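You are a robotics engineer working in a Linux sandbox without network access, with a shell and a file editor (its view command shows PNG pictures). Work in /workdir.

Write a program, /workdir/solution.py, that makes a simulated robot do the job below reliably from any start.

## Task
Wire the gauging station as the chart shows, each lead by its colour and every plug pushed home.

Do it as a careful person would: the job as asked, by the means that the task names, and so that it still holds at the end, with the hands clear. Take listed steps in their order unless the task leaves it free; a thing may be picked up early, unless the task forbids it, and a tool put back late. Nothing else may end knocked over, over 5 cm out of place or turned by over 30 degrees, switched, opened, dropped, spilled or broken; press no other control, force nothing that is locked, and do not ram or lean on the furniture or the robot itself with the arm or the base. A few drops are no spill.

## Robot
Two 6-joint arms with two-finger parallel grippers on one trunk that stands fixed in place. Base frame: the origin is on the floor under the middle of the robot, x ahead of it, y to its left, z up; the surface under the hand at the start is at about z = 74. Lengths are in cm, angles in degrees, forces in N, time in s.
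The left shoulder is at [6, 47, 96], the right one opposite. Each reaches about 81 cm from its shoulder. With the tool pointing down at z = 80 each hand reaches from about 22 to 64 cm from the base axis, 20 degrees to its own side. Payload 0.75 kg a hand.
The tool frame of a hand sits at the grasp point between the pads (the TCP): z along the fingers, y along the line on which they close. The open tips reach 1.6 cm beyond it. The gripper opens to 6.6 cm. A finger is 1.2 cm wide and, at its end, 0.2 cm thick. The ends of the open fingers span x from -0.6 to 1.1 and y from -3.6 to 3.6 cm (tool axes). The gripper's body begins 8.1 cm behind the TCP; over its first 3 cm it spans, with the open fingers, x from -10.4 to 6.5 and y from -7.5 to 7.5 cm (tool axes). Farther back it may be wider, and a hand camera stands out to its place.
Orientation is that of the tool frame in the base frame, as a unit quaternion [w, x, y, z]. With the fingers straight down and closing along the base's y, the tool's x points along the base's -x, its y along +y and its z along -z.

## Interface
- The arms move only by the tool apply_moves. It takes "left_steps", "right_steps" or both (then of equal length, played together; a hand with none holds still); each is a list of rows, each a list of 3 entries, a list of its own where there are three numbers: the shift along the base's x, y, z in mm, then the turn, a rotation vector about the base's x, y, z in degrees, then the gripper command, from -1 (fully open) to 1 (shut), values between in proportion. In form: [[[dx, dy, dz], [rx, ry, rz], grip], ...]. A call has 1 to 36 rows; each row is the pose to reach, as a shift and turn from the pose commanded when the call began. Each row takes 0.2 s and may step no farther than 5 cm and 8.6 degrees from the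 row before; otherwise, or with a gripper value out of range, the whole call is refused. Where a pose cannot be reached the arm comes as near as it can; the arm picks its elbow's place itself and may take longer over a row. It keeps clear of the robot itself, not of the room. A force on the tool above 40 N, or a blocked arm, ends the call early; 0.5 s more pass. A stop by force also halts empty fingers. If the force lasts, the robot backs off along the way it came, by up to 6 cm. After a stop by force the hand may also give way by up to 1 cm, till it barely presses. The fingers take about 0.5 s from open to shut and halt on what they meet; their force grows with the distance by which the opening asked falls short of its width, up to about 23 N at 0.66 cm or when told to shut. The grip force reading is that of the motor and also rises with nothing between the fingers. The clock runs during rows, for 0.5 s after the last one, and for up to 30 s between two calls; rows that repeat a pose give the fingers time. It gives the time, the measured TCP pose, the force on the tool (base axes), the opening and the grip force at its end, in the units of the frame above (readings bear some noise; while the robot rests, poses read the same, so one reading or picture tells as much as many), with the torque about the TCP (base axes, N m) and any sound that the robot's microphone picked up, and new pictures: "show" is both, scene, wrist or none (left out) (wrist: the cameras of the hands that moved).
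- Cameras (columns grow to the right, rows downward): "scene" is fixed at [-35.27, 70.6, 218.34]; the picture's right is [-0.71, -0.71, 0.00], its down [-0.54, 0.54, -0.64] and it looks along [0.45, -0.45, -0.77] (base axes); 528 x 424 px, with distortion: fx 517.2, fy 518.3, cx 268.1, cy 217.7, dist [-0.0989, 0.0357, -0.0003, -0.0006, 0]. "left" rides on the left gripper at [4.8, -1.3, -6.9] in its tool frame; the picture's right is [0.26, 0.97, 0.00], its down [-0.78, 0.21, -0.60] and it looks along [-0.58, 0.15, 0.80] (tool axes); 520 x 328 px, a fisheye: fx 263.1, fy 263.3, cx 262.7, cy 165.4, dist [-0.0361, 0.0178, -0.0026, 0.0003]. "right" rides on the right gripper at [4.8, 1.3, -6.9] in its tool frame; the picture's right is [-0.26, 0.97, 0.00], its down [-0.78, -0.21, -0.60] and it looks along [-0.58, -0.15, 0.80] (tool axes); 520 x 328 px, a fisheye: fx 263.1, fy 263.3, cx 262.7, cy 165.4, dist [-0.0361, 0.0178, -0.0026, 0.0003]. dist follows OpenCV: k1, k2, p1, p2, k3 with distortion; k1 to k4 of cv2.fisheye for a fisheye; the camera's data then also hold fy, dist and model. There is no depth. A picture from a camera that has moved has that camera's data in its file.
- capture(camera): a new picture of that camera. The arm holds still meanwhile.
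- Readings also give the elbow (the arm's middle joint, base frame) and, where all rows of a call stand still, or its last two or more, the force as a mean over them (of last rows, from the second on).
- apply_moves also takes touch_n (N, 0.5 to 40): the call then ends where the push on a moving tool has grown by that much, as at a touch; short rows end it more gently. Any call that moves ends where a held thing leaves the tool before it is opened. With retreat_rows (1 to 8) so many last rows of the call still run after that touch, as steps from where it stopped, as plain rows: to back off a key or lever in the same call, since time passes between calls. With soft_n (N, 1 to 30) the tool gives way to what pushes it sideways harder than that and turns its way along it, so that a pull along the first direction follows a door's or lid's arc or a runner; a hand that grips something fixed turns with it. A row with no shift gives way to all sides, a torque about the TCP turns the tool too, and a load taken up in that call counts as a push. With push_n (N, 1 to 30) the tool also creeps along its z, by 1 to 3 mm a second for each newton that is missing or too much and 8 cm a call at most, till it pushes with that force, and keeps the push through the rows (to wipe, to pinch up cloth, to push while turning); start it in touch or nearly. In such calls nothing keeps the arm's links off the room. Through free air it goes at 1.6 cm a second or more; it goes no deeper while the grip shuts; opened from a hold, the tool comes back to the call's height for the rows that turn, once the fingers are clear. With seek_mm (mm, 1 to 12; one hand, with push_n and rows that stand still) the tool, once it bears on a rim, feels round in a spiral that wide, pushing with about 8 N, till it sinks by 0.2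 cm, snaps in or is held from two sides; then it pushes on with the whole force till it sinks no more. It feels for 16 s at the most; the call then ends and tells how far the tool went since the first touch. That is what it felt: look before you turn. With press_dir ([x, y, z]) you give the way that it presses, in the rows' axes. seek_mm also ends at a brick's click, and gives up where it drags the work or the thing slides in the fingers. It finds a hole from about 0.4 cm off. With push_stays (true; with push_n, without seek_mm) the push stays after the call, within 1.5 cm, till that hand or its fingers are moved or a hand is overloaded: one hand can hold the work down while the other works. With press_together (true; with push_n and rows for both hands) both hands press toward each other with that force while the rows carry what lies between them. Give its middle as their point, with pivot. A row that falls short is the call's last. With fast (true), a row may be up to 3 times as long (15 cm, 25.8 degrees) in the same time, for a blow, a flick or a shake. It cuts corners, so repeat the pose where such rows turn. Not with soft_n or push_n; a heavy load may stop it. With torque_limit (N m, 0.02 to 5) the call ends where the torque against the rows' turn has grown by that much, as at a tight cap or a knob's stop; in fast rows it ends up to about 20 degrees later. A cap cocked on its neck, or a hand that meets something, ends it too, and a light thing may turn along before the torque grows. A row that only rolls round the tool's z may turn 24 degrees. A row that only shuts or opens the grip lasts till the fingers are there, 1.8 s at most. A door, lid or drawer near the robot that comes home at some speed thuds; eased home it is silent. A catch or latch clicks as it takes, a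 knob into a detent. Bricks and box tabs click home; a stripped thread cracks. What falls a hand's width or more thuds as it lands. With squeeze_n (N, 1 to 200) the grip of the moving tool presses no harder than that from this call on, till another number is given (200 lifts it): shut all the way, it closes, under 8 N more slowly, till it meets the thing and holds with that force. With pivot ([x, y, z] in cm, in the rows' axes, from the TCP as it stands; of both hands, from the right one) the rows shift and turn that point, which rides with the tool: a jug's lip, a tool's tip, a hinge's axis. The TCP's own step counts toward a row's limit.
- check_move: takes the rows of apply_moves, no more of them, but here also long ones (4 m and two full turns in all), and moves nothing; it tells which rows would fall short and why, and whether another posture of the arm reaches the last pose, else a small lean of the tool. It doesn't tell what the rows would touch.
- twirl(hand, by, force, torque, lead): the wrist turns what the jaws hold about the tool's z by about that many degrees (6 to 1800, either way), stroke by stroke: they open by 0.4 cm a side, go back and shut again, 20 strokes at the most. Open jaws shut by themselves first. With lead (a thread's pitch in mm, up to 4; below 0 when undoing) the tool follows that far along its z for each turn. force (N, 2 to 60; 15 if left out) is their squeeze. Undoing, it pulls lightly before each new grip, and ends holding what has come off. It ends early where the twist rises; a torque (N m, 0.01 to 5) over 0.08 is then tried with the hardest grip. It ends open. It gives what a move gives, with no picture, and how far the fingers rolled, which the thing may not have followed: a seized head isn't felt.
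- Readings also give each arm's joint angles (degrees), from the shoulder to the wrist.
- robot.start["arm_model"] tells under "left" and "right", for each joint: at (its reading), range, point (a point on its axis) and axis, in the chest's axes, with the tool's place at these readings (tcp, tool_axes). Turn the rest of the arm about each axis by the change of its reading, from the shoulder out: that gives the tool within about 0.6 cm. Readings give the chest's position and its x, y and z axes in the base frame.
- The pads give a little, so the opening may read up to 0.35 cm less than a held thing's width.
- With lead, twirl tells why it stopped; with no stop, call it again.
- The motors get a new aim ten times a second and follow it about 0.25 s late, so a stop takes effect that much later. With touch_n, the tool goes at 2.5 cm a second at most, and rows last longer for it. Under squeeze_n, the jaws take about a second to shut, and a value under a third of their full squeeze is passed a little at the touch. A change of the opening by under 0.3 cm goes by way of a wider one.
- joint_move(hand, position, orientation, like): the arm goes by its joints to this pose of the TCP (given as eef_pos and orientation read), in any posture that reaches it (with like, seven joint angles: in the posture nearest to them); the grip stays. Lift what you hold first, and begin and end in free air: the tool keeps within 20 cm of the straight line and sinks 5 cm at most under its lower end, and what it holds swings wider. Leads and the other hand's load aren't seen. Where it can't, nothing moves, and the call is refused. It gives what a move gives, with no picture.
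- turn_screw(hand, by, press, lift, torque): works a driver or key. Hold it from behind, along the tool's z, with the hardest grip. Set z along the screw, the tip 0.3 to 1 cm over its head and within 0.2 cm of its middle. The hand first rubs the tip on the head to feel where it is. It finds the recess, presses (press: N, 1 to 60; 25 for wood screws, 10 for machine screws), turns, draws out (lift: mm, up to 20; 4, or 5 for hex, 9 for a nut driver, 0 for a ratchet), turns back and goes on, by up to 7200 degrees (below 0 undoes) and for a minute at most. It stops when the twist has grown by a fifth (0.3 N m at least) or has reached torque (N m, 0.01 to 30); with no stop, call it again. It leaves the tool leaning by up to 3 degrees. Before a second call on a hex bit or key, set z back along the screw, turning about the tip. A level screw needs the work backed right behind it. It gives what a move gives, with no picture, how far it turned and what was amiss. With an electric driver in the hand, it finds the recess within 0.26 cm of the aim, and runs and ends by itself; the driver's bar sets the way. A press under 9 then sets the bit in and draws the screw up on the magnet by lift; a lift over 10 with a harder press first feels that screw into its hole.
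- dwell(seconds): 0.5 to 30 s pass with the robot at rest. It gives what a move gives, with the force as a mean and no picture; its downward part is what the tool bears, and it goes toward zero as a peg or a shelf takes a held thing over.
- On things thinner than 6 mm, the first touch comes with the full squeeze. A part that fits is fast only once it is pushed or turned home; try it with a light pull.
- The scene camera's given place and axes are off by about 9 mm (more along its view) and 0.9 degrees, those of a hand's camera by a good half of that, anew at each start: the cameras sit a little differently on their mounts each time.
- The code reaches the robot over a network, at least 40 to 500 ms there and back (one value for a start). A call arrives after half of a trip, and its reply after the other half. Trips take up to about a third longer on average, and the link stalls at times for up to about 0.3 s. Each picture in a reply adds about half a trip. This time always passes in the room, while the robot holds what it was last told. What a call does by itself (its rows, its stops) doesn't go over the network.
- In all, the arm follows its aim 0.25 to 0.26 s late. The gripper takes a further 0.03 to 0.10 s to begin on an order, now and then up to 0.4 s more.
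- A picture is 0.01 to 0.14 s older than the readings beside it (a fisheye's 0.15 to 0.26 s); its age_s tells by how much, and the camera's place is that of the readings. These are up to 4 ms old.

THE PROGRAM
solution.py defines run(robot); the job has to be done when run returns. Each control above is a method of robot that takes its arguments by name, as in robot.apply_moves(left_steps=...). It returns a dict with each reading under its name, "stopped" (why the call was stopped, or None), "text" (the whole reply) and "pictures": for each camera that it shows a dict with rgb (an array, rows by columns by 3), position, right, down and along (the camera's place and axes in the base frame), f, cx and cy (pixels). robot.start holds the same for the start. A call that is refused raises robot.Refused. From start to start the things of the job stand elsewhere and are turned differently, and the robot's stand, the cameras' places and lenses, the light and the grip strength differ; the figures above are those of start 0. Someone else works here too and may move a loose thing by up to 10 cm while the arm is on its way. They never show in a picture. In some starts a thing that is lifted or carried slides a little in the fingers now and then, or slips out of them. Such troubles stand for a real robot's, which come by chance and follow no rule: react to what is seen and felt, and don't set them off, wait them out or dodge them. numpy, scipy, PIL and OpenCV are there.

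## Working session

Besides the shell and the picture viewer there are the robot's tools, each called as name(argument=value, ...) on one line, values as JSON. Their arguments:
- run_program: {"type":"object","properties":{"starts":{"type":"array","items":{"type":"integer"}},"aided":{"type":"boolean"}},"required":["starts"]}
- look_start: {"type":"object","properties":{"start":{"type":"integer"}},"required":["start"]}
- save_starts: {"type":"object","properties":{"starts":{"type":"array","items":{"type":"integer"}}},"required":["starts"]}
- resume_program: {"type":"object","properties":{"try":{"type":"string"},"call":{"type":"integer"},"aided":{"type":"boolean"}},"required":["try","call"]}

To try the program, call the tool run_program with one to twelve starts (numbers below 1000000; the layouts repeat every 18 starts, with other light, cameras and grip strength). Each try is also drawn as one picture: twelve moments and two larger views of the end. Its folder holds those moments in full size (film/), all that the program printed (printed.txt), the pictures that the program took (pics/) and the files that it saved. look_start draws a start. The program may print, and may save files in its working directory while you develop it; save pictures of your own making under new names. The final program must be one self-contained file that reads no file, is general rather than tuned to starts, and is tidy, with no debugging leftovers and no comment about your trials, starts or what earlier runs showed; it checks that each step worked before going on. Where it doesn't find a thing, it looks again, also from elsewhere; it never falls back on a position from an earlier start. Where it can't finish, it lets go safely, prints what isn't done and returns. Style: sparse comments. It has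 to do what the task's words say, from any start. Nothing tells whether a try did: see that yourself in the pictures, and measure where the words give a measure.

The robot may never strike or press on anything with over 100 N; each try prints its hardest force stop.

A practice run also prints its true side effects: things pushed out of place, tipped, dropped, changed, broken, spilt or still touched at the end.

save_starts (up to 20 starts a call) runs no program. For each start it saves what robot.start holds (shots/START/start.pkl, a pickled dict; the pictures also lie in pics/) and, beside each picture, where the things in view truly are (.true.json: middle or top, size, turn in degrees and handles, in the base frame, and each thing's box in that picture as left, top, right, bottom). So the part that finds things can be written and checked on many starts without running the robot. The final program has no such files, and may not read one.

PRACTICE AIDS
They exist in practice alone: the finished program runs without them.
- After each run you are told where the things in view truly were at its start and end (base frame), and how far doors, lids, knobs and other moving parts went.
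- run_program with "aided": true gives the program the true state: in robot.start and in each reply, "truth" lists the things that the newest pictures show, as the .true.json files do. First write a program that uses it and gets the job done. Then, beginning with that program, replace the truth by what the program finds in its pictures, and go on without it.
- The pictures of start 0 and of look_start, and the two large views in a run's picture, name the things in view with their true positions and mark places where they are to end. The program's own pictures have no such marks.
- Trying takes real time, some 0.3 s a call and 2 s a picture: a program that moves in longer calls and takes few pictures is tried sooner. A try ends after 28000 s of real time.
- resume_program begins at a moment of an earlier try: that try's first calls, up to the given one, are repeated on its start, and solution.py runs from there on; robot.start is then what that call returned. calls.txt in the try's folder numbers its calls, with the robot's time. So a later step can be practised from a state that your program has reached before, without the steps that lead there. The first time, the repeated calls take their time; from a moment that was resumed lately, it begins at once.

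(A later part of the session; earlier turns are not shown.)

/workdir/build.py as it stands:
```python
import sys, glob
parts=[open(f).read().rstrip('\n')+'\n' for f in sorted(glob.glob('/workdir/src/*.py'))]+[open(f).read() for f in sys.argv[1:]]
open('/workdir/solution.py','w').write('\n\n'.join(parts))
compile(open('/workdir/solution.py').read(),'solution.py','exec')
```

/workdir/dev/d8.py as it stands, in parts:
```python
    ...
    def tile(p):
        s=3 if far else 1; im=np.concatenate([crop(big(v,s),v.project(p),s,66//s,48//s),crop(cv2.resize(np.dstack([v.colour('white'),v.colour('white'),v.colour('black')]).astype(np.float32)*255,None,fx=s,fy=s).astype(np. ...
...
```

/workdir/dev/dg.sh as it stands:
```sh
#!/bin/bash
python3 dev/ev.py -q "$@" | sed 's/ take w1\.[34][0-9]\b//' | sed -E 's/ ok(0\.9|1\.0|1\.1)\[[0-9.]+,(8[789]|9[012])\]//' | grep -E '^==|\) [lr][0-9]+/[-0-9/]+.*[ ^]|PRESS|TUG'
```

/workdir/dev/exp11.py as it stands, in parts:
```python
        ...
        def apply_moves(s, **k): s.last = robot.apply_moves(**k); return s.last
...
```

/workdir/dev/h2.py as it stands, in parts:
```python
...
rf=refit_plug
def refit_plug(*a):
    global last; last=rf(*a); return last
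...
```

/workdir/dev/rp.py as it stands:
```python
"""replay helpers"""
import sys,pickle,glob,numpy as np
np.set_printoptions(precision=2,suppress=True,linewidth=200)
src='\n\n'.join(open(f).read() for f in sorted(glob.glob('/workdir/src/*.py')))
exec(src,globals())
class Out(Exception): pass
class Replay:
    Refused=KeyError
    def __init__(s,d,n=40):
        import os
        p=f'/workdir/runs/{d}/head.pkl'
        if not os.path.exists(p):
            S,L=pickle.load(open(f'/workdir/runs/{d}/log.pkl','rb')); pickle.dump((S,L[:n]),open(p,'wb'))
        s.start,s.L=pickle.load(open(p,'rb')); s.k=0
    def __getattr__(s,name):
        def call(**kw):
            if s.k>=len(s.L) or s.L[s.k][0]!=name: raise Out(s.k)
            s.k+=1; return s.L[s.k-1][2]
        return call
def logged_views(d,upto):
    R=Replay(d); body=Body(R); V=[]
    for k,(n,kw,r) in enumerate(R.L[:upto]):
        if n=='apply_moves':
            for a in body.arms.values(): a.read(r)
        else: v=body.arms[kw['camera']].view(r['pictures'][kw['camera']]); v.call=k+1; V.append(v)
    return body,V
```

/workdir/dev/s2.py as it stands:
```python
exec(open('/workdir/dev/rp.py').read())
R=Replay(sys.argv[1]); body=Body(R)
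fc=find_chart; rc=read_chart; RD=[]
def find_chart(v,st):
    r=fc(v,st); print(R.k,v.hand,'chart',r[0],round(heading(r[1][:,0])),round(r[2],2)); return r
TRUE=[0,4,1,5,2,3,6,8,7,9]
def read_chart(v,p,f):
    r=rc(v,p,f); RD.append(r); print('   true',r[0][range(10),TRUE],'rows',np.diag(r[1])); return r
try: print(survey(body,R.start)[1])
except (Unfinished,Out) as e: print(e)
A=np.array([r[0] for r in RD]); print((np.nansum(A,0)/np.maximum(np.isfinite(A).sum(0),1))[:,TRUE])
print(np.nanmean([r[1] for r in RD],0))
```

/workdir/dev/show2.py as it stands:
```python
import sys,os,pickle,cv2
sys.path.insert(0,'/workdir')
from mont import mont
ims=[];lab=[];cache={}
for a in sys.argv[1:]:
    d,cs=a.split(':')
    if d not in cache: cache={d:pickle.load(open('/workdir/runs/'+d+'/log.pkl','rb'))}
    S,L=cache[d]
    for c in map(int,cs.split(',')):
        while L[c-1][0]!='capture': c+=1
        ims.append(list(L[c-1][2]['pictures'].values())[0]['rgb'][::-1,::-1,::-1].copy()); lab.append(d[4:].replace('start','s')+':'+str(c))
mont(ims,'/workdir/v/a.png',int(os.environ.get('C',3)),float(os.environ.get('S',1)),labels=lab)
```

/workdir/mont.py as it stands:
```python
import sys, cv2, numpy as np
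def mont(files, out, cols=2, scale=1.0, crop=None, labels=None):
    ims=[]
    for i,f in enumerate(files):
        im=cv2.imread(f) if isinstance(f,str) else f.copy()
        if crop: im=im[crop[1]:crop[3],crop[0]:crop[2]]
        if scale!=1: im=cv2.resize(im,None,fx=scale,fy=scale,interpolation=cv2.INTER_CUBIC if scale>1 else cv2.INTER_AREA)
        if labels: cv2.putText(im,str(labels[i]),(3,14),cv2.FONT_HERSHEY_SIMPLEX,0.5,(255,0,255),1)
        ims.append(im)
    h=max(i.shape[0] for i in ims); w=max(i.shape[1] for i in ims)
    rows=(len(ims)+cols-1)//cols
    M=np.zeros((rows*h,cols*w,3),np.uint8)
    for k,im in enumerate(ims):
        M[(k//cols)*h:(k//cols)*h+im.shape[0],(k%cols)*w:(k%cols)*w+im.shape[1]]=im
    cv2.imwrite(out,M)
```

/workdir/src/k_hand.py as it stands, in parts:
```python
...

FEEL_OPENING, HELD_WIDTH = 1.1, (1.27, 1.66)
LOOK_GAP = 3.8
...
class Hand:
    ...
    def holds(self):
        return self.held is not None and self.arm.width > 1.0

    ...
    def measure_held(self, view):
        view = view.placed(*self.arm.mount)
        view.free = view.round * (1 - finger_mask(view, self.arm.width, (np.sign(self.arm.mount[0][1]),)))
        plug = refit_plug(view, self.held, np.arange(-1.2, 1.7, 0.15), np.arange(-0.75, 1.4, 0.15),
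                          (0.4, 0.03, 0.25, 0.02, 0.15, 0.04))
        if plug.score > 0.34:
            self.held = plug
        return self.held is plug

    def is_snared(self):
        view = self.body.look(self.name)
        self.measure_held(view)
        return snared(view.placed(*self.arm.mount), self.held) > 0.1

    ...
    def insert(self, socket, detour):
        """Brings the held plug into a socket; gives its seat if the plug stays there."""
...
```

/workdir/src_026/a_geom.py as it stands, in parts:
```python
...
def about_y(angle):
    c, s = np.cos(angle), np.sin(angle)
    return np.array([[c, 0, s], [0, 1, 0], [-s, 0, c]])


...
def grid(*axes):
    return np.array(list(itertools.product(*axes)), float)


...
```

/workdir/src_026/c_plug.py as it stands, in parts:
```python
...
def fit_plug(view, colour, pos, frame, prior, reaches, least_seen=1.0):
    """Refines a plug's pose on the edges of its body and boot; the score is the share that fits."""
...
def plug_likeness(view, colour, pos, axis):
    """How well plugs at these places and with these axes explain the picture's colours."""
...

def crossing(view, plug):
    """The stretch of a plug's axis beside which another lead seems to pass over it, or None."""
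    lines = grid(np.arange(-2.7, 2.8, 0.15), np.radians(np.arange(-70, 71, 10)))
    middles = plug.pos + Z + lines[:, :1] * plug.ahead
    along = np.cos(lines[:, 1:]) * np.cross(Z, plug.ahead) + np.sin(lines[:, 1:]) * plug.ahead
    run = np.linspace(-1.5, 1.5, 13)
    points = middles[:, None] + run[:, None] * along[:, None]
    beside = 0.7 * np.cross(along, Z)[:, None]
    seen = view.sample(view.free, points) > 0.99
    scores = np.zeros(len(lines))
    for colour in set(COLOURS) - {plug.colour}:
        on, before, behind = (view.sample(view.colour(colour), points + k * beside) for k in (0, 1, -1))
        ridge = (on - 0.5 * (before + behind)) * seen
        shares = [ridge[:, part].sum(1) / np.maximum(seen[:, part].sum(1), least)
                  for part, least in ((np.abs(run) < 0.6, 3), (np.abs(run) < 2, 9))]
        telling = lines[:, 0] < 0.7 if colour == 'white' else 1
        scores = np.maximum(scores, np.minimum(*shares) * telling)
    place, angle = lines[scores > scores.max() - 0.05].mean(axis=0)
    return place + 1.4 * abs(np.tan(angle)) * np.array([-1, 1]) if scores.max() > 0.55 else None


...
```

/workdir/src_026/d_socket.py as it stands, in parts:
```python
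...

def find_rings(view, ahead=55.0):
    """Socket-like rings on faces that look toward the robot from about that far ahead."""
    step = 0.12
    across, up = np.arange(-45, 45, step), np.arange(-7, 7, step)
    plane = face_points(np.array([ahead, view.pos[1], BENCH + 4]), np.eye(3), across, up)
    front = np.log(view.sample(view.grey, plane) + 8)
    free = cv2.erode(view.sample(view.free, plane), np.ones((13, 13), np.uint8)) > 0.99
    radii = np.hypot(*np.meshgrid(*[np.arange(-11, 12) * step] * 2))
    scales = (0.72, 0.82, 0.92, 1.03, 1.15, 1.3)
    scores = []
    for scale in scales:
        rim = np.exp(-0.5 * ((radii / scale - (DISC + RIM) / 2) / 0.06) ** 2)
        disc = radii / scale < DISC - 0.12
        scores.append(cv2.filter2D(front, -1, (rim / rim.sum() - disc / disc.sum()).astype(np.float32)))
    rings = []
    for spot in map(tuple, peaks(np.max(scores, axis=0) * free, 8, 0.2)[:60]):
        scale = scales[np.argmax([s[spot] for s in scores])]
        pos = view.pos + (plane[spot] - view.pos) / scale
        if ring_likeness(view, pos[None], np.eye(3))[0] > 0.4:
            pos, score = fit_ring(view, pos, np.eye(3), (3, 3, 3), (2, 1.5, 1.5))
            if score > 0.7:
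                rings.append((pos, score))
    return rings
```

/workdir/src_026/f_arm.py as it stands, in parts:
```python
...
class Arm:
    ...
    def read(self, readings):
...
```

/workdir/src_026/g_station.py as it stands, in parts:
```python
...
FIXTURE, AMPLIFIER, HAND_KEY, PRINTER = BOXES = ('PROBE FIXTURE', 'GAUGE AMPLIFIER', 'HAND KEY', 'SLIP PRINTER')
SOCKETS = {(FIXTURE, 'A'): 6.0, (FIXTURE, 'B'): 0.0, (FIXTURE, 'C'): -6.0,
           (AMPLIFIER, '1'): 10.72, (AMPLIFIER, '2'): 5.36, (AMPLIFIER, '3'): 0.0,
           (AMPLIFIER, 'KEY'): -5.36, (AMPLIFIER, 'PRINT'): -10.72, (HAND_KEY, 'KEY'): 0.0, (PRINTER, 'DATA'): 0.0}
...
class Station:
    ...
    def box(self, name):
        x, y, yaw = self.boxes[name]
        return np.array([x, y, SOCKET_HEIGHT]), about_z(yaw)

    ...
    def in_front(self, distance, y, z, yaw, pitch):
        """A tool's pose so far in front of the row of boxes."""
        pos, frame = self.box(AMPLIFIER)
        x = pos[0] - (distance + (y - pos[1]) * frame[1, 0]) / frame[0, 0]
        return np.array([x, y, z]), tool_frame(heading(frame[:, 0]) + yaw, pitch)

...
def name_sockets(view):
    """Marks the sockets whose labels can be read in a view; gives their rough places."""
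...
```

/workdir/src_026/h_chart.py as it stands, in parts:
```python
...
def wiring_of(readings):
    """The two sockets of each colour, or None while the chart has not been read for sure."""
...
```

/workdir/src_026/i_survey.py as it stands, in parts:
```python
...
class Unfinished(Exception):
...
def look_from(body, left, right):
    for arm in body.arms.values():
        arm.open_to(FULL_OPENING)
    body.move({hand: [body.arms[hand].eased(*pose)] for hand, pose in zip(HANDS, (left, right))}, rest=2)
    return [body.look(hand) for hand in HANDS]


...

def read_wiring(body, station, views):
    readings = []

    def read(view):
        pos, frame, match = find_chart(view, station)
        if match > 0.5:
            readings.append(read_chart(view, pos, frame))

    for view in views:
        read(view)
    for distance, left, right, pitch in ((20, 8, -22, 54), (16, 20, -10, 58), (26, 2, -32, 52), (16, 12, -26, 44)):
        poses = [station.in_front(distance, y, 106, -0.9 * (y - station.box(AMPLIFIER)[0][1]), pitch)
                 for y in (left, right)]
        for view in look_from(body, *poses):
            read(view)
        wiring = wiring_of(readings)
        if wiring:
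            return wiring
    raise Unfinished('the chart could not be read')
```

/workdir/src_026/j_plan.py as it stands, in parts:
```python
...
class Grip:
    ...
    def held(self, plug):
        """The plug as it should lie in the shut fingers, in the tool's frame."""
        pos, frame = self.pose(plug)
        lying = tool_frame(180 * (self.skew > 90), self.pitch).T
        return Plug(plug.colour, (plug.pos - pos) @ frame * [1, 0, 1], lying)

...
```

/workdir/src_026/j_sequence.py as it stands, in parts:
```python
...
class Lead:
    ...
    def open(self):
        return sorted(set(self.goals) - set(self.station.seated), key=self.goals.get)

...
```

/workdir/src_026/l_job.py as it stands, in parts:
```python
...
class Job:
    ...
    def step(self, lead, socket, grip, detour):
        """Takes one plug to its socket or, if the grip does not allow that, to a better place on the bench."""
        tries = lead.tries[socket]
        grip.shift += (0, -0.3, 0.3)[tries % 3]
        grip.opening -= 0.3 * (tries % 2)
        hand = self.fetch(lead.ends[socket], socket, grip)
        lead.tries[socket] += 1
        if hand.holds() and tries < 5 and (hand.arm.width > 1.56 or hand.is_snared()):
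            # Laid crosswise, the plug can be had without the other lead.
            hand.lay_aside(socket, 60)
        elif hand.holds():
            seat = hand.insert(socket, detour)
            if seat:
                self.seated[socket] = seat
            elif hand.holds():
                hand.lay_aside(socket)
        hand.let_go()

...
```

```bash
cd /workdir && python3 - <<'EOF'
p='src/d_socket.py'; s=open(p).read()
s=s.replace("def find_rings(view, ahead=55.0):","def find_rings(view, ahead=51.0):").replace("np.arange(-7, 7, step)","np.arange(-10, 9, step)")
s=s.replace("np.arange(-11, 12) * step","np.arange(-13, 14) * step").replace("scales = (0.72, 0.82, 0.92, 1.03, 1.15, 1.3)","scales = np.geomspace(0.66, 1.46, 8)")
open(p,'w').write(s)
p='dev/h2.py'; s=open(p).read()
s=s.replace("        okb=r\n","        if k and r and okb and abs(jumps[-1][4])>4: print(o['run'],c,o['col'],np.array(scores[-2:]),jumps[-1])\n        okb=r\n")
open(p,'w').write(s)
EOF
cat > dev/s6.py <<'EOF'
exec(open('/workdir/dev/rp.py').read())
import collections,time
T=collections.Counter(); t0=time.process_time()
for d in sorted(glob.glob('/workdir/runs/02[3567]_start*')):
    d=d[14:]; body,V=logged_views(d,6); G={}; n={'left':0,'right':0}
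    for v in V:
        for s,p in name_sockets(v).items(): G.setdefault(s[0],[]).append(p-SOCKETS[s]*Y); n[v.hand]+=1; T[s[1]]+=1
    bad=[(k[:3],np.round(p-np.median(g,0),0)[:2]) for k,g in G.items() for p in g if np.abs(p-np.median(g,0))[1]>4.5]
    if len(G)<4 or min(n.values())<5 or bad: print(d,[k for k in BOXES if k not in G],n,bad)
print(dict(T),time.process_time()-t0)
EOF
export OMP_NUM_THREADS=1; python3 dev/h2.py > /tmp/h2.txt & python3 dev/s6.py; wait; cat /tmp/h2.txt
```

```text
025_start54 [] {'left': 7, 'right': 12} [('PRO', array([2., 6.]))]
025_start57 ['SLIP PRINTER'] {'left': 9, 'right': 12} []
{'1': 91, '2': 78, 'B': 61, 'A': 67, 'C': 68, 'KEY': 146, 'PRINT': 86, '3': 77, 'DATA': 41} 88.78871392500001
023_start42 50 white [0.79 0.56] [ -0.     0.07   0.28  -1.76 -10.92   2.69]
023_start48 255 blue [0.74 0.76] [ 0.05  0.01 -0.06 -0.79 -5.69 -0.09]
023_start50 129 yellow [0.82 0.82] [ 0.03  0.   -0.04  0.2  -4.47  0.13]
025_start63 58 white [0.72 0.59] [  0.1    0.08   0.19  -0.78 -10.08   3.93]
025_start64 248 white [0.54 0.77] [  0.02   0.1    0.3    0.17 -11.13   3.59]
025_start65 57 white [0.66 0.6 ] [ 0.02  0.09  0.24 -1.88 -9.55  3.5 ]
025_start65 82 green [0.68 0.52] [-0.23  0.08  0.12 -1.82  7.95 -2.91]
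026_start540006 31 white [0.67 0.5 ] [  0.53  -0.03   0.36   0.12 -23.13  -0.74]
026_start54007 112 white [0.67 0.5 ] [  0.09   0.08   0.26  -1.49 -11.99   3.25]
026_start900017 203 white [0.8 0.5] [ -0.01   0.07   0.58  -1.98 -20.76   2.84]
027_start121 54 green [0.7  0.44] [-0.27  0.07  0.28 -0.59  7.02 -1.79]
027_start135 54 white [0.77 0.55] [ -0.02   0.03   0.37  -1.46 -13.5    1.46]
027_start72008 54 white [0.43 0.52] [-0.04  0.05 -0.34 -0.58  8.18  1.86]
027_start96 28 white [0.71 0.68] [ 0.01 -0.   -0.02  0.5  -4.8   0.96]
027_start96 51 white [0.77 0.6 ] [ 0.04  0.06  0.22 -1.2  -8.57  2.33]
627 fail 12 [0.51 0.59 0.76 0.79]
jumps 306 [[ 0.01  0.01  0.02  0.36  0.4   0.39]
 [ 0.04  0.02  0.05  0.95  1.01  0.73]
 [ 0.1   0.07  0.28  1.74 10.03  2.66]]
```

```bash
cd /workdir && python3 - <<'EOF'
p='src/c_plug.py'; s=open(p).read()
old=s[s.index("def refit_plug("):s.index("def crossing(")]
new='''def refit_plug(view, expected):
    """A held plug near its expected pose or, where it does not fit there, higher up in the fingers."""
    prior = (expected.pos, expected.frame, (0.4, 0.03, 0.25, 0.02, 0.15, 0.04))
    fits = []
    for up in (np.arange(-0.6, 0.5, 0.15), np.arange(0.6, 1.4, 0.15)):
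        for tilt in np.radians([0, -15, 15]):
            frame = expected.frame @ about_y(tilt)
            places = expected.pos + grid(np.arange(-1.2, 1.3, 0.15), (0,), up) @ frame.T
            likeness = plug_likeness(view, expected.colour, places, np.tile(frame[:, 0], (len(places), 1)))
            pos = places[np.argmax(likeness - 0.2 * np.linalg.norm(places - expected.pos, axis=1))]
            fits.append(fit_plug(view, expected.colour, pos, frame, prior, (8, 6, 4, 2, 1.5, 1.5)))
        best = max(fits, key=lambda plug: plug.score)
        if best.score > 0.5:
            break
    return best


'''
open(p,'w').write(s.replace(old,new))
p='src/k_hand.py'; s=open(p).read()
old=s[s.index("        plug = refit_plug("):s.index("    def is_snared")]
new='''        plug = refit_plug(view, self.held)
        if plug.score > np.clip(self.held.score, 0.34, 0.5):
            self.held = plug
        return plug.score > 0.34

'''
s=s.replace(old,new)
open(p,'w').write(s)
p='src/l_job.py'; s=open(p).read()
s=s.replace("if hand.holds() and tries < 5 and (hand.arm.width > 1.56 or hand.is_snared()):","if hand.holds() and (hand.arm.width > CLEAN_WIDTH or tries < 5 and hand.is_snared()):")
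open(p,'w').write(s)
p='src/k_hand.py'; s=open(p).read()
s=s.replace("FEEL_OPENING, HELD_WIDTH = 1.1, (1.27, 1.66)","FEEL_OPENING, HELD_WIDTH, CLEAN_WIDTH = 1.1, (1.27, 1.66), 1.47")
open(p,'w').write(s)
p='src/i_survey.py'; s=open(p).read()
old=s[s.index("def read_wiring("):]
new='''def read_wiring(body, station, views):
    charts = []

    def read(view):
        pos, frame, match = find_chart(view, station)
        if match > 0.5:
            charts.append((match, pos, read_chart(view, pos, frame)))

    for view in views:
        read(view)
    for distance, left, right, pitch in ((20, 8, -22, 54), (16, 20, -10, 58), (26, 2, -32, 52), (16, 12, -26, 44),
                                         (12, 4, -16, 48), (22, -2, -8, 50)):
        poses = [station.in_front(distance, y, 106, -0.9 * (y - station.box(AMPLIFIER)[0][1]), pitch)
                 for y in (left, right)]
        for view in look_from(body, *poses):
            read(view)
        # The rows look alike, so a poor match may be off by one of them.
        charts.sort(key=lambda chart: -chart[0])
        wiring = wiring_of([reading for _, pos, reading in charts if abs(pos[2] - charts[0][1][2]) < 2])
        if wiring:
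            return wiring
    raise Unfinished('the chart could not be read')
'''
new=new.replace("(16, 12, -26, 44),\n                                         (12, 4, -16, 48), (22, -2, -8, 50))","(16, 12, -26, 44))")
open(p,'w').write(s.replace(old,new))
EOF
export OMP_NUM_THREADS=1; python3 dev/h2.py > /tmp/h2.txt & python3 dev/s2.py 027_start101 | grep -v '^ *\[\|true'; python3 - <<'EOF'
import sys,pickle
sys.path.insert(0,'/workdir')
from mont import mont
ims=[];lab=[]
for s,h in ((101,'right'),(279,'right'),(237,'left'),(284,'right'),(316,'right'),(283,'left')):
    S=pickle.load(open(f'/workdir/shots/{s}/start.pkl','rb')); ims.append(S['pictures'][h]['rgb'][::-1,::-1,::-1].copy()); lab.append(f'{s}{h}')
mont(ims,'/workdir/v/b.png',3,1,labels=lab)
EOF
wait; cat /tmp/h2.txt
```

```text
12 left chart [80.67 12.26 98.68] 0 0.23
12 right chart [73.17 -2.13 95.91] 1 0.61
12 left chart [72.19 -2.54 95.91] 3 0.76
12 right chart [ 50.7  -41.26  87.25] -12 0.12
15 left chart [73.18 -2.53 95.91] 1 0.73
15 right chart [75.02 -2.07 99.95] 1 0.59
{'red': [('PROBE FIXTURE', 'A'), ('GAUGE AMPLIFIER', '2')], 'yellow': [('PROBE FIXTURE', 'B'), ('GAUGE AMPLIFIER', '3')], 'blue': [('PROBE FIXTURE', 'C'), ('GAUGE AMPLIFIER', '1')], 'green': [('GAUGE AMPLIFIER', 'KEY'), ('HAND KEY', 'KEY')], 'white': [('GAUGE AMPLIFIER', 'PRINT'), ('SLIP PRINTER', 'DATA')]}
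023_start48 255 blue [0.74 0.76] [ 0.05  0.01 -0.06 -0.79 -5.69 -0.09]
023_start50 129 yellow [0.82 0.82] [ 0.03  0.   -0.04  0.2  -4.47  0.13]
025_start64 248 white [0.54 0.77] [  0.02   0.1    0.3    0.17 -11.13   3.59]
025_start65 82 green [0.68 0.53] [-0.22  0.08  0.12 -1.86  7.94 -2.87]
027_start121 54 green [0.7  0.45] [-0.28  0.07  0.28 -0.58  7.04 -1.77]
027_start96 28 white [0.7  0.68] [ 0.01 -0.   -0.02  0.56 -4.76  0.96]
627 fail 9 [0.56 0.62 0.76 0.79]
jumps 306 [[0.01 0.   0.02 0.35 0.38 0.38]
 [0.04 0.02 0.04 0.91 0.87 0.7 ]
 [0.09 0.03 0.07 1.38 3.56 1.15]]
```

View /workdir/v/b.png

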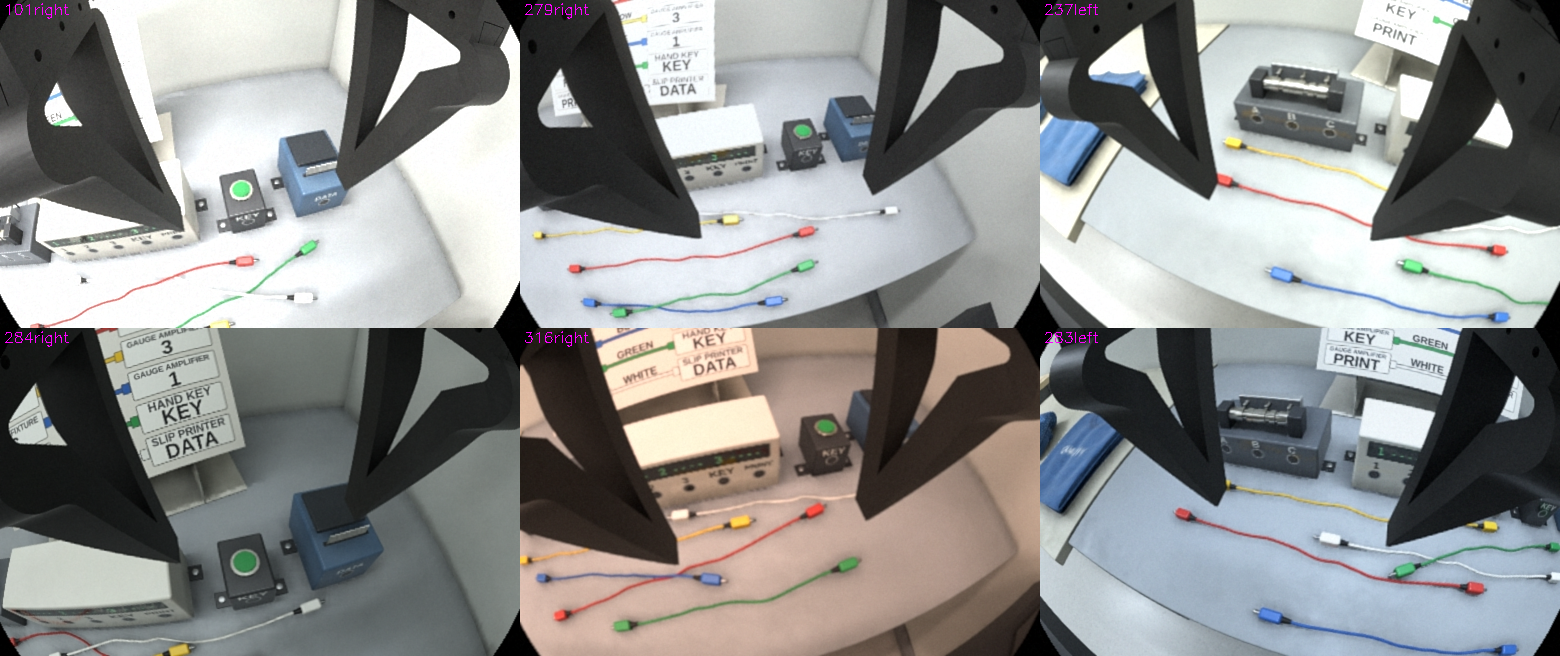

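```bash
cd /workdir && python3 build.py dev/hook3.py && cat > dev/end.py <<'EOF'
"""last true place of each plug in hooked runs"""
import pickle,sys,numpy as np
for d in sys.argv[1:]:
    S,L=pickle.load(open(d+'/log.pkl','rb')); print(d,len(L))
EOF
```

```text
(no output)
```

run_program(starts=[101,107,237,279,284,316], aided=true)

```text
start 101: the program ran to its end; ended at 662 s after 370 calls; force stops 0; side effects: none; picture: runs/034_start101/film.png
truly, at the start (base frame, cm): red lead middle [43.4, -10.3, 74.4]; red plug middle [37.8, 11.5, 74.7], turned 96.0 degrees; red plug middle [46.3, -32.3, 74.7], turned -71.0 degrees; yellow lead middle [36.4, -3.7, 74.3]; yellow plug middle [36.3, 18.8, 74.7], turned -122.0 degrees; yellow plug middle [36.6, -26.1, 74.7], turned 73.0 degrees; blue lead middle [30.8, -7.9, 74.3]; blue plug middle [32.3, 8.5, 74.7], turned 97.0 degrees; blue plug middle [29.2, -24.3, 74.7], turned -77.0 degrees; green lead middle [40.2, -27.3, 74.3]; green plug middle [34.7, -11.7, 74.7], turned -40.0 degrees; green plug middle [45.6, -42.9, 74.7], turned 113.0 degrees; white lead middle [44.5, -20.3, 74.4]; white plug middle [47.4, -0.4, 74.7], turned 74.0 degrees; white plug middle [37.8, -39.5, 74.8], turned -110.0 degrees
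truly, at the end (base frame, cm): red lead middle [41.3, 7.2, 75.8]; red plug middle [50.1, 23.5, 78.0], turned -58.0 degrees; red plug middle [50.1, -6.6, 78.0], turned -93.0 degrees; yellow lead middle [41.0, 2.5, 76.1]; yellow plug middle [50.1, 17.5, 78.0], turned -61.0 degrees; yellow plug middle [50.1, -12.0, 78.0], turned 76.0 degrees; blue lead middle [41.5, 4.8, 76.8]; blue plug middle [50.1, 11.5, 78.0], turned -78.0 degrees; blue plug middle [50.1, -1.2, 78.0], turned 88.0 degrees; green lead middle [42.7, -24.7, 78.0]; green plug middle [50.1, -17.3, 78.0], turned 102.0 degrees; green plug middle [49.9, -34.4, 77.9], turned 100.0 degrees; white lead middle [42.8, -26.4, 76.5]; white plug middle [49.8, -22.7, 77.9], turned 172.0 degrees; white plug middle [51.5, -38.5, 76.1], turned -34.0 degrees
Not done (no loose plug is left that can be taken): white to SLIP PRINTER DATA

start 107: the program ran to its end; ended at 737 s after 340 calls; force stops 1, the hardest at 40 N; side effects: none; picture: runs/034_start107/film.png
truly, at the start (base frame, cm): red lead middle [33.8, 8.0, 74.3]; red plug middle [33.0, 30.4, 74.7], turned -93.0 degrees; red plug middle [38.4, -13.8, 74.7], turned 110.0 degrees; yellow lead middle [41.1, 0.4, 74.4]; yellow plug middle [40.8, 22.9, 74.7], turned 177.0 degrees; yellow plug middle [41.4, -22.0, 74.8], turned -88.0 degrees; blue lead middle [24.8, 0.7, 74.3]; blue plug middle [24.1, 17.2, 74.7], turned 105.0 degrees; blue plug middle [25.5, -15.7, 74.7], turned -69.0 degrees; green lead middle [30.3, -7.0, 74.3]; green plug middle [29.3, 9.5, 74.7], turned 123.0 degrees; green plug middle [32.1, -23.3, 74.7], turned -71.0 degrees; white lead middle [40.2, -19.4, 74.3]; white plug middle [43.1, 0.8, 74.7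], turned -167.0 degrees; white plug middle [37.3, -39.7, 74.7], turned 76.0 degrees
truly, at the end (base frame, cm): red lead middle [36.3, 13.2, 75.9]; red plug middle [45.1, 28.5, 78.0], turned -90.0 degrees; red plug middle [45.1, -1.6, 78.0], turned -97.0 degrees; yellow lead middle [36.1, 7.5, 75.7]; yellow plug middle [45.1, 22.5, 78.0], turned -103.0 degrees; yellow plug middle [45.1, -7.0, 78.0], turned -116.0 degrees; blue lead middle [36.5, 9.7, 76.7]; blue plug middle [45.1, 16.5, 78.0], turned -89.0 degrees; blue plug middle [45.1, 3.8, 78.0], turned 90.0 degrees; green lead middle [37.2, -21.0, 76.6]; green plug middle [45.1, -12.4, 78.0], turned -99.0 degrees; green plug middle [45.1, -29.5, 78.0], turned 86.0 degrees; white lead middle [36.1, -30.5, 76.4]; white plug middle [45.1, -17.8, 78.0], turned 97.0 degrees

start 237: the program ran to its end; ended at 670 s after 353 calls; force stops 0; side effects: none; picture: runs/034_start237/film.png
truly, at the start (base frame, cm): red lead middle [45.0, 2.7, 74.3]; red plug middle [45.9, 25.2, 74.7], turned -78.0 degrees; red plug middle [44.2, -19.7, 74.7], turned 53.0 degrees; yellow lead middle [52.1, 4.2, 74.3]; yellow plug middle [53.0, 26.7, 74.7], turned -146.0 degrees; yellow plug middle [51.2, -18.2, 74.7], turned 48.0 degrees; blue lead middle [34.2, -4.1, 74.3]; blue plug middle [34.9, 12.3, 74.7], turned 100.0 degrees; blue plug middle [33.5, -20.6, 74.7], turned -74.0 degrees; green lead middle [37.4, -20.6, 74.3]; green plug middle [39.8, -4.3, 74.7], turned 96.0 degrees; green plug middle [35.1, -36.9, 74.7], turned -69.0 degrees; white lead middle [48.8, -24.5, 74.3]; white plug middle [45.5, -4.3, 74.7], turned -158.0 degrees; white plug middle [52.0, -44.7, 74.7], turned 52.0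 degrees
truly, at the end (base frame, cm): red lead middle [46.3, 8.2, 75.9]; red plug middle [55.1, 23.5, 78.0], turned -92.0 degrees; red plug middle [55.1, -6.6, 78.0], turned -92.0 degrees; yellow lead middle [46.2, 2.5, 75.8]; yellow plug middle [55.1, 17.5, 78.0], turned -85.0 degrees; yellow plug middle [55.1, -12.0, 78.0], turned -92.0 degrees; blue lead middle [46.5, 4.8, 76.7]; blue plug middle [55.1, 11.5, 78.0], turned 92.0 degrees; blue plug middle [55.0, -1.1, 78.0], turned 89.0 degrees; green lead middle [47.1, -26.4, 76.8]; green plug middle [55.1, -17.4, 78.0], turned 102.0 degrees; green plug middle [55.1, -34.5, 78.0], turned 90.0 degrees; white lead middle [46.3, -35.5, 75.9]; white plug middle [55.1, -22.8, 78.0], turned 101.0 degrees; white plug middle [55.1, -47.5, 78.0], turned -85.0 degrees

start 279: the program ran to its end; ended at 794 s after 358 calls; force stops 0; side effects: none; picture: runs/034_start279/film.png
truly, at the start (base frame, cm): red lead middle [42.8, -13.2, 74.3]; red plug middle [42.3, 9.3, 74.7], turned -82.0 degrees; red plug middle [43.3, -35.6, 74.7], turned 59.0 degrees; yellow lead middle [49.6, -0.7, 74.3]; yellow plug middle [50.2, 21.8, 74.7], turned -109.0 degrees; yellow plug middle [48.4, -23.2, 74.7], turned 78.0 degrees; blue lead middle [34.0, -10.8, 74.3]; blue plug middle [35.6, 5.6, 74.7], turned 56.0 degrees; blue plug middle [32.7, -27.2, 74.7], turned -82.0 degrees; green lead middle [35.5, -17.4, 74.4]; green plug middle [33.7, -1.0, 74.8], turned 96.0 degrees; green plug middle [37.3, -33.7, 74.7], turned -30.0 degrees; white lead middle [47.3, -33.5, 74.3]; white plug middle [51.7, -13.5, 74.7], turned -115.0 degrees; white plug middle [42.9, -53.5, 74.7], turned 75.0 degrees
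truly, at the end (base frame, cm): red lead middle [46.2, 3.3, 75.9]; red plug middle [55.1, 18.5, 78.0], turned 144.0 degrees; red plug middle [55.1, -11.6, 78.0], turned -91.0 degrees; yellow lead middle [46.2, -2.6, 75.8]; yellow plug middle [55.1, 12.5, 78.0], turned 89.0 degrees; yellow plug middle [55.1, -17.0, 78.0], turned 89.0 degrees; blue lead middle [46.5, -0.2, 76.8]; blue plug middle [55.1, 6.5, 78.0], turned 88.0 degrees; blue plug middle [55.1, -6.2, 78.0], turned -91.0 degrees; green lead middle [47.1, -31.3, 76.8]; green plug middle [55.1, -22.4, 78.0], turned 90.0 degrees; green plug middle [55.1, -39.5, 78.0], turned 90.0 degrees; white lead middle [46.2, -40.3, 75.9]; white plug middle [55.1, -52.4, 78.0], turned -90.0 degrees

start 284: the program ran to its end; ended at 727 s after 354 calls; force stops 1, the hardest at 40 N; side effects: none; picture: runs/034_start284/film.png
truly, at the start (base frame, cm): red lead middle [41.8, -5.2, 74.3]; red plug middle [43.1, 16.2, 74.7], turned 0.0 degrees; red plug middle [38.1, -26.8, 74.7], turned 120.0 degrees; yellow lead middle [38.7, 3.9, 74.4]; yellow plug middle [38.8, 26.3, 74.7], turned 37.0 degrees; yellow plug middle [42.0, -18.1, 74.8], turned -69.0 degrees; blue lead middle [22.9, 3.7, 74.3]; blue plug middle [23.5, 20.2, 74.7], turned 101.0 degrees; blue plug middle [22.3, -12.7, 74.7], turned -74.0 degrees; green lead middle [29.4, -13.0, 74.3]; green plug middle [30.3, 3.5, 74.7], turned 101.0 degrees; green plug middle [28.5, -29.4, 74.7], turned -63.0 degrees; white lead middle [43.6, -16.5, 74.4]; white plug middle [41.3, 3.7, 74.8], turned 105.0 degrees; white plug middle [44.4, -36.9, 74.7], turned -22.0 degrees; wiring chart middle [73.2, -11.0, 92.3], turned -80.0 degrees
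truly, at the end (base frame, cm): red lead middle [36.5, 12.6, 75.8]; red plug middle [45.1, 28.5, 78.0], turned -95.0 degrees; red plug middle [45.1, -1.6, 78.0], turned 92.0 degrees; yellow lead middle [36.3, 8.3, 75.6]; yellow plug middle [45.1, 22.5, 78.0], turned -94.0 degrees; yellow plug middle [45.1, -7.0, 78.0], turned -84.0 degrees; blue lead middle [36.5, 9.7, 76.6]; blue plug middle [45.1, 16.5, 78.0], turned -97.0 degrees; blue plug middle [45.1, 3.8, 78.0], turned -178.0 degrees; green lead middle [37.1, -21.3, 76.8]; green plug middle [45.1, -12.4, 78.0], turned 110.0 degrees; green plug middle [45.1, -29.5, 78.0], turned 90.0 degrees; white lead middle [36.3, -30.3, 75.9]; white plug middle [45.1, -17.8, 78.0], turned 102.0 degrees; white plug middle [45.1, -42.5, 78.0], turned 90.0 degrees

start 316: the program ran to its end; ended at 851 s after 374 calls; force stops 0; side effects: none; picture: runs/034_start316/film.png
truly, at the start (base frame, cm): red lead middle [40.1, -2.7, 74.3]; red plug middle [34.9, 19.2, 74.7], turned -71.0 degrees; red plug middle [45.1, -24.7, 74.7], turned 97.0 degrees; yellow lead middle [45.9, 9.0, 74.3]; yellow plug middle [45.8, 31.5, 74.7], turned -144.0 degrees; yellow plug middle [45.9, -13.5, 74.7], turned 50.0 degrees; blue lead middle [40.9, 8.3, 74.4]; blue plug middle [41.8, 24.8, 74.7], turned 167.0 degrees; blue plug middle [38.2, -7.9, 74.8], turned -107.0 degrees; green lead middle [34.3, -10.2, 74.3]; green plug middle [33.0, 6.3, 74.7], turned 109.0 degrees; green plug middle [35.6, -26.6, 74.7], turned -56.0 degrees; white lead middle [47.7, -25.1, 74.3]; white plug middle [49.1, -4.7, 74.7], turned -169.0 degrees; white plug middle [46.4, -45.5, 74.7], turned 40.0 degrees
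truly, at the end (base frame, cm): red lead middle [41.3, 13.2, 75.9]; red plug middle [50.1, 28.5, 78.0], turned -90.0 degrees; red plug middle [50.1, -1.6, 78.0], turned -88.0 degrees; yellow lead middle [41.2, 7.4, 75.8]; yellow plug middle [50.1, 22.5, 78.0], turned -90.0 degrees; yellow plug middle [50.1, -7.0, 78.0], turned -92.0 degrees; blue lead middle [41.5, 10.0, 76.8]; blue plug middle [50.1, 16.5, 78.0], turned 36.0 degrees; blue plug middle [50.0, 3.9, 78.0], turned 85.0 degrees; green lead middle [42.5, -21.2, 76.8]; green plug middle [50.1, -12.4, 78.0], turned 127.0 degrees; green plug middle [50.1, -29.5, 78.0], turned 91.0 degrees; white lead middle [41.2, -30.7, 76.2]; white plug middle [50.1, -17.8, 78.0], turned 103.0 degrees; white plug middle [50.1, -42.5, 78.0], turned 91.0 degrees
```

```bash
cd /workdir; dev/dg.sh runs/028_start* | cut -c1-220; cat runs/028_start*/printed.txt | tail
```

```text
Traceback (most recent call last):
  File "/workdir/dev/ev.py", line 9, in <module>
    L=open(d+'/events.txt').read().split('\n'); out=[['','']]
      ~~~~^^^^^^^^^^^^^^^^^
FileNotFoundError: [Errno 2] No such file or directory: 'runs/028_start*/events.txt'
cat: 'runs/028_start*/printed.txt': No such file or directory
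```

```bash
cd /workdir && dev/dg.sh runs/034_start* | cut -c1-200; grep -B3 -A1 STOP runs/034_start{107,284}/events.txt | cut -c15-150
```

```text
== runs/034_start101 370 calls t 662.00 cpu 66.65 steps 12
21 wPRI (4,12,81) r20/-28 h(0.0,-0.5,-7) ASIDE DOWN o1
63 gKEY (10,-23,-61) r24/0 o1
138 rA (13,22,94) l20/-7 POP
159 PRESS w:False,w1.08[51.5,49]
177 r2 (10,-3,-68) r28/7 o1 o2 o3
209 TUG white NOSPOT o4
212 TUG white NOSPOT
235 y3 (18,-4,-81) r28/0 o1 o2
264 wDAT (3,-12,152) r40/-28/220 NOTSEEN o1 o2 o3
279 TUG white NOSPOT o4
282 TUG white NOSPOT
306 b1 (22,1,-113) l28/7 o1 o2 o3
338 TUG white NOSPOT o4
341 TUG white NOSPOT o5
344 TUG white o1 o2 o3
360 TUG white NOSPOT o4
363 TUG white NOSPOT o5 o6
== runs/034_start107 340 calls t 737.10 cpu 29.09 steps 11
41 y3 (4,-1,-63) r24/21 h(0.2,-0.5,-2)
182 wPRI (13,-13,41) r28/-21 ! LANDFAIL x(-1.7,6.0)
191 wPRI (13,-13,42) r28/-21 x(-1.3,4.4) h(-0.6,-0.2,-2)
216 bC (22,24,90) l24/14 h(0.2,-0.4,-2)
== runs/034_start237 353 calls t 669.80 cpu 30.08 steps 11
24 y3 (5,-6,-91) r20/21^
52 yB (7,29,51) l24/-7 o1
102 wPRI (10,-8,48) r24/14 LANDFAIL
== runs/034_start279 358 calls t 794.00 cpu 28.90 steps 10
18 wDAT (13,-36,-98) r24/0 ok1.2[55.0,88]
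47 wPRI (8,-10,56) r24/7 ok1.2[55.1,88]
== runs/034_start284 354 calls t 727.10 cpu 29.45 steps 11
117 yB (12,25,73) l28/0 ! takeFAIL w1.66
226 bC (23,27,87) l24/21^
== runs/034_start316 374 calls t 851.20 cpu 31.94 steps 11
88 yB (9,29,58) l28/0 o1
140 r2 (16,-0,-70) r24/7 MISS-0.0 o1
200 gKEY (22,-2,92) r28/7 o1
252 wPRI (9,-11,36) r24/-21 h(0.3,-0.4,3) SNARED  ASIDE DOWN o1
271 wPRI (12,-12,31) r24/-21 x(-3.0,4.7)
107/events.txt-182  overview 0 b2.6 w2.2 w2.5 b2.2
107/events.txt-182 STEP white PRINT [ 12.63 -12.69  74.57] 41 m2.5 right 28 -21 0 try 0 detour [0. 0.]
107/events.txt-184  hover [0.29 0.28 0.03] 2 0.56 2.22
107/events.txt:187 STOP stopped in row 5 (right hand): the force on the tool passed its limit at 40 N (the readings are from after the
107/events.txt-187  land FAILED [-1.51 -0.94  0.26] cross [-1.67  6.02]

284/events.txt-117 STEP yellow B [12.19 24.67 74.43] 73 m2.6 left 28 0 0 try 0 detour [0. 6.]
284/events.txt-119  hover [-0.45  0.32  0.26] 8 0.91 2.59
284/events.txt-121  land ok [-0.02  0.19 -0.03] cross None
284/events.txt:123 STOP stopped in row 1 (left hand): the force on the tool passed its limit at 40 N (the readings are from after the 
284/events.txt-123  take FAILED w 1.66 tip 0.35
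```

```bash
cd /workdir && cat > solution.py <<'EOF'
import numpy as np
from scipy.spatial.transform import Rotation as Ro
def run(robot):
    s=robot.start; h=min(('left','right'),key=lambda h:s[h+'_eef_pos'][2])
    def show(tag,r):
        p=np.array(r[h+'_eef_pos']); t=min((np.array(t['centre']) for t in r['truth'] if 'plug' in t['name']),key=lambda t:np.linalg.norm(t-p))
        print(tag,r['t'],r[h+'_width'],r[h+'_gripper_force'],((t-p)@Ro.from_quat(np.roll(r[h+'_orientation'],-1)).as_matrix()).round(1),t,r['stopped'])
    r=robot.dwell(seconds=0.5); show('before',r)
    z=[0,0,0]
    r=robot.apply_moves(**{h+'_steps':[[z,z,1]]*4},squeeze_n=7); show('soft',r)
    r=robot.apply_moves(**{h+'_steps':[[z,z,1]]*4},squeeze_n=200); show('hard',r)
    r=robot.apply_moves(**{h+'_steps':[[[0,0,10*k],z,1] for k in (1,2,3)]}); show('up',r)
EOF
awk '$1>=21 && $1<=160' runs/034_start101/events.txt | grep -v 'overview\|front\|push [0-9]\|ring\|enter ok\|land ok' | cut -c1-130
```

```text
 21 STEP white PRINT [ 4.1  11.55 74.62] 81 m2.0 right 20 -28 0 try 0 detour [12. 12.]
 23  hover [-0.06  0.17  0.08] 5 0.94 2.36
 28  take ok w 1.41 tip 0.15
 29  held ok [ 0.04  0.04 -0.53] [ 1. -7.  1.] 0.64
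 29  ASIDE
 31  DOWN [42.86 -4.79 77.13]
 39 STEP green KEY [16.91  0.35 74.64] 105 m2.8 right 28 0 0 try 0 detour [0. 9.]
 41  hover [ 0.03  0.08 -0.03] 3 0.86 2.70
 46  take ok w 1.39 tip 0.35
 47  held ok [-0.03 -0.01 -0.13] [ 1.  0. -0.] 0.81
 50  held ok [-0.01 -0.01 -0.02] [0. 0. 0.] 0.81
 58 heard snap
 58  pushed ok [ 1.03 -0.05 -0.1 ] ([50.1, -17.4, 78.0], 89)
 63 STEP green KEY [  9.54 -22.75  74.74] -61 m2.5 right 24 0 0 try 0 detour [0. 0.]
 65  hover [ 0.34 -0.08 -0.11] -1 0.99 2.64
 70  take ok w 1.39 tip 0.35
 71  held ok [ 0.06 -0.01  0.02] [1. 0. 0.] 0.72
 73  held ok [ 0.03 -0.01  0.01] [ 1. -1. -0.] 0.79
 81 heard snap
 81  pushed ok [ 1.01 -0.04 -0.05] ([50.1, -34.5, 78.1], 88)
 89 STEP white PRINT [ 8.07  6.66 74.65] 58 m1.8 right 24 0 0 try 1 detour [0. 0.]
 91  hover [-0.47  0.5   0.  ] 24 0.67 1.66
 93  hover [0.   0.06 0.03] -1 0.82 1.86
 98  take ok w 1.39 tip 0.35
 99  held ok [ 0.11 -0.01 -0.22] [-0. -1.  2.] 0.67
101  held ok [-0.06  0.04  0.04] [-0. -0.  1.] 0.75
109 heard snap
109  pushed ok [ 0.95  0.02 -0.04] ([50.1, -22.8, 78.0], 89)
114 STEP white DATA [ 18.57 -37.07  74.69] -106 m2.3 right 24 0 0 try 0 detour [0. 0.]
117  hover [ 0.08 -0.02  0.03] -2 1.00 2.76
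122  take ok w 1.39 tip 0.35
123  held ok [ 0.02 -0.02  0.1 ] [ 0. -1.  0.] 0.78
125  held ok [ 0.01  0.01 -0.01] [ 1.  0. -0.] 0.77
133 heard snap
133  pushed ok [ 1.04  0.03 -0.01] ([50.1, -47.5, 78.1], 88)
138 STEP red A [13.27 21.51 74.51] 94 m2.8 left 20 -7 0 try 0 detour [0. 9.]
140  hover [-0.03  0.22  0.11] 1 1.00 2.80
146  take ok w 1.39 tip 0.30
147  held ok [0.26 0.03 0.01] [ 0. -2. -0.] 0.78
148 heard pop
149  held ok [ 0.02  0.02 -0.  ] [-0. -1.  1.] 0.79
157 heard snap
157  pushed ok [ 0.99  0.01 -0.07] ([50.0, 23.5, 78.1], 88)
159 PRESS
```

resume_program(try="027_start97", call=45, aided=true)

```text
start 97: the program ran to its end; ended at 97 s after 4 calls; force stops 0; side effects: gs yellow lead b is still touched; picture: runs/035_start97/film.png
truly, at the start (base frame, cm): red lead middle [35.8, -2.6, 74.3]; red plug middle [33.4, 19.7, 74.7], turned -84.0 degrees; red plug middle [38.5, -24.9, 74.7], turned -68.0 degrees; yellow lead middle [45.4, -13.2, 74.3]; yellow plug middle [45.6, 9.3, 74.7], turned -144.0 degrees; yellow plug middle [45.2, -35.6, 74.7], turned 49.0 degrees; blue lead middle [32.9, -3.3, 74.3]; blue plug middle [35.6, 13.0, 74.7], turned 87.0 degrees; blue plug middle [30.6, -19.6, 74.7], turned 79.0 degrees; green lead middle [36.2, -18.1, 74.5]; green plug middle [36.4, -1.7, 75.0], turned -1.0 degrees; green plug middle [37.9, -34.5, 74.7], turned 21.0 degrees; white lead middle [42.5, -19.8, 74.3]; white plug middle [43.4, 0.6, 74.7], turned -170.0 degrees; white plug middle [41.5, -40.3, 74.7], turned 40.0 degrees
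truly, at the end (base frame, cm): red lead middle [35.8, -2.6, 74.3]; red plug middle [33.4, 19.7, 74.7], turned -74.0 degrees; red plug middle [38.5, -24.9, 74.7], turned 95.0 degrees; yellow lead middle [39.5, 2.0, 75.4]; yellow plug middle [50.1, 12.5, 78.0], turned -82.0 degrees; yellow plug middle [43.2, -18.0, 76.6], turned 107.0 degrees; blue lead middle [32.9, -3.3, 74.3]; blue plug middle [35.6, 13.0, 74.7], turned 60.0 degrees; blue plug middle [30.6, -19.6, 74.7], turned 79.0 degrees; green lead middle [36.2, -18.1, 74.5]; green plug middle [36.4, -1.7, 75.0], turned 1.0 degrees; green plug middle [37.9, -34.5, 74.7], turned 15.0 degrees; white lead middle [41.8, -19.5, 74.3]; white plug middle [43.4, 0.8, 74.7], turned 155.0 degrees; white plug middle [41.5, -39.8, 74.7], turned -123.0 degrees; folded blue work shirt middle [47.0, 66.3, 76.9], turned -89.0 degrees
before 88.2 2.69 0.1 [0.4 0.4 1.1] [ 43.3 -17.6  74.7] None
soft 94.5 1.63 5.3 [0.3 0.4 1. ] [ 43.5 -17.6  74.8] None
hard 95.9 1.39 24.7 [0.1 0.4 0.9] [ 43.5 -17.7  75. ] None
up 97.2 1.39 23.3 [0.1 0.4 1. ] [ 43.2 -18.   76.6] None
```

resume_program(try="026_start540006", call=24, aided=true)

```text
start 540006: the program ran to its end; ended at 59 s after 4 calls; force stops 0; side effects: gs white lead b is still touched; picture: runs/036_start540006/film.png
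truly, at the start (base frame, cm): red lead middle [32.8, -8.8, 74.3]; red plug middle [37.9, 12.9, 74.7], turned 27.0 degrees; red plug middle [28.4, -30.6, 74.7], turned -31.0 degrees; yellow lead middle [42.7, 7.4, 74.3]; yellow plug middle [39.7, 29.6, 74.7], turned 133.0 degrees; yellow plug middle [45.9, -14.9, 74.7], turned -61.0 degrees; blue lead middle [33.4, -3.9, 74.5]; blue plug middle [33.6, 12.5, 74.7], turned -71.0 degrees; blue plug middle [35.8, -20.2, 74.7], turned -66.0 degrees; green lead middle [39.4, -24.1, 74.3]; green plug middle [35.7, -8.0, 74.7], turned -123.0 degrees; green plug middle [44.5, -39.7, 74.7], turned 101.0 degrees; white lead middle [40.7, -6.3, 74.3]; white plug middle [43.9, 13.9, 74.7], turned -122.0 degrees; white plug middle [38.4, -26.7, 74.7], turned 20.0 degrees
truly, at the end (base frame, cm): red lead middle [32.8, -8.8, 74.3]; red plug middle [37.9, 12.9, 74.7], turned 27.0 degrees; red plug middle [28.4, -30.6, 74.7], turned -31.0 degrees; yellow lead middle [42.7, 7.4, 74.3]; yellow plug middle [39.7, 29.6, 74.7], turned 130.0 degrees; yellow plug middle [45.9, -14.9, 74.7], turned -66.0 degrees; blue lead middle [33.4, -3.9, 74.5]; blue plug middle [33.6, 12.5, 74.7], turned -71.0 degrees; blue plug middle [35.8, -20.2, 74.7], turned -66.0 degrees; green lead middle [39.4, -24.1, 74.3]; green plug middle [35.6, -8.1, 74.7], turned -180.0 degrees; green plug middle [44.7, -39.6, 74.7], turned -147.0 degrees; white lead middle [40.7, -7.2, 75.0]; white plug middle [43.9, 13.0, 74.7], turned -94.0 degrees; white plug middle [38.4, -27.5, 77.0], turned 141.0 degrees; folded blue work shirt middle [47.0, 76.3, 76.9], turned -89.0 degrees
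before 50.3 2.71 0.1 [-0.1  0.3  1.2] [ 38.4 -26.7  74.7] None
soft 56.5 1.69 5.2 [-0.3  0.4  1.1] [ 38.7 -26.7  74.8] None
hard 58.0 1.39 33.4 [-0.7  0.5  1.1] [ 38.7 -27.1  74.9] None
up 59.3 1.39 33.7 [-0.7  0.5  1.1] [ 38.4 -27.5  77. ] None
```

```bash
cd /workdir && python3 - <<'EOF'
s=open('solution.py').read()
i=s.index("    r=robot.apply_moves(**{h+'_steps':[[z,z,1]]*4},squeeze_n=7)")
s=s[:i]+'''    g=1-2.2/6.6
    r=robot.apply_moves(**{h+'_steps':[[z,z,g]]*4},squeeze_n=7); show('soft',r)
    r=robot.apply_moves(**{h+'_steps':[[[0,0,k],z,g] for k in (4,4,4)]},squeeze_n=200); show('lift',r)
    r=robot.apply_moves(**{h+'_steps':[[z,z,1]]*4}); show('hard',r)
    r=robot.apply_moves(**{h+'_steps':[[[0,0,10*k],z,1] for k in (1,2,3)]}); show('up',r)
'''
open('solution.py','w').write(s)
EOF
S=0.75 C=4 python3 dev/show2.py 034_start101:137,138,147,149,208,209,263,278
```

```text
(no output)
```

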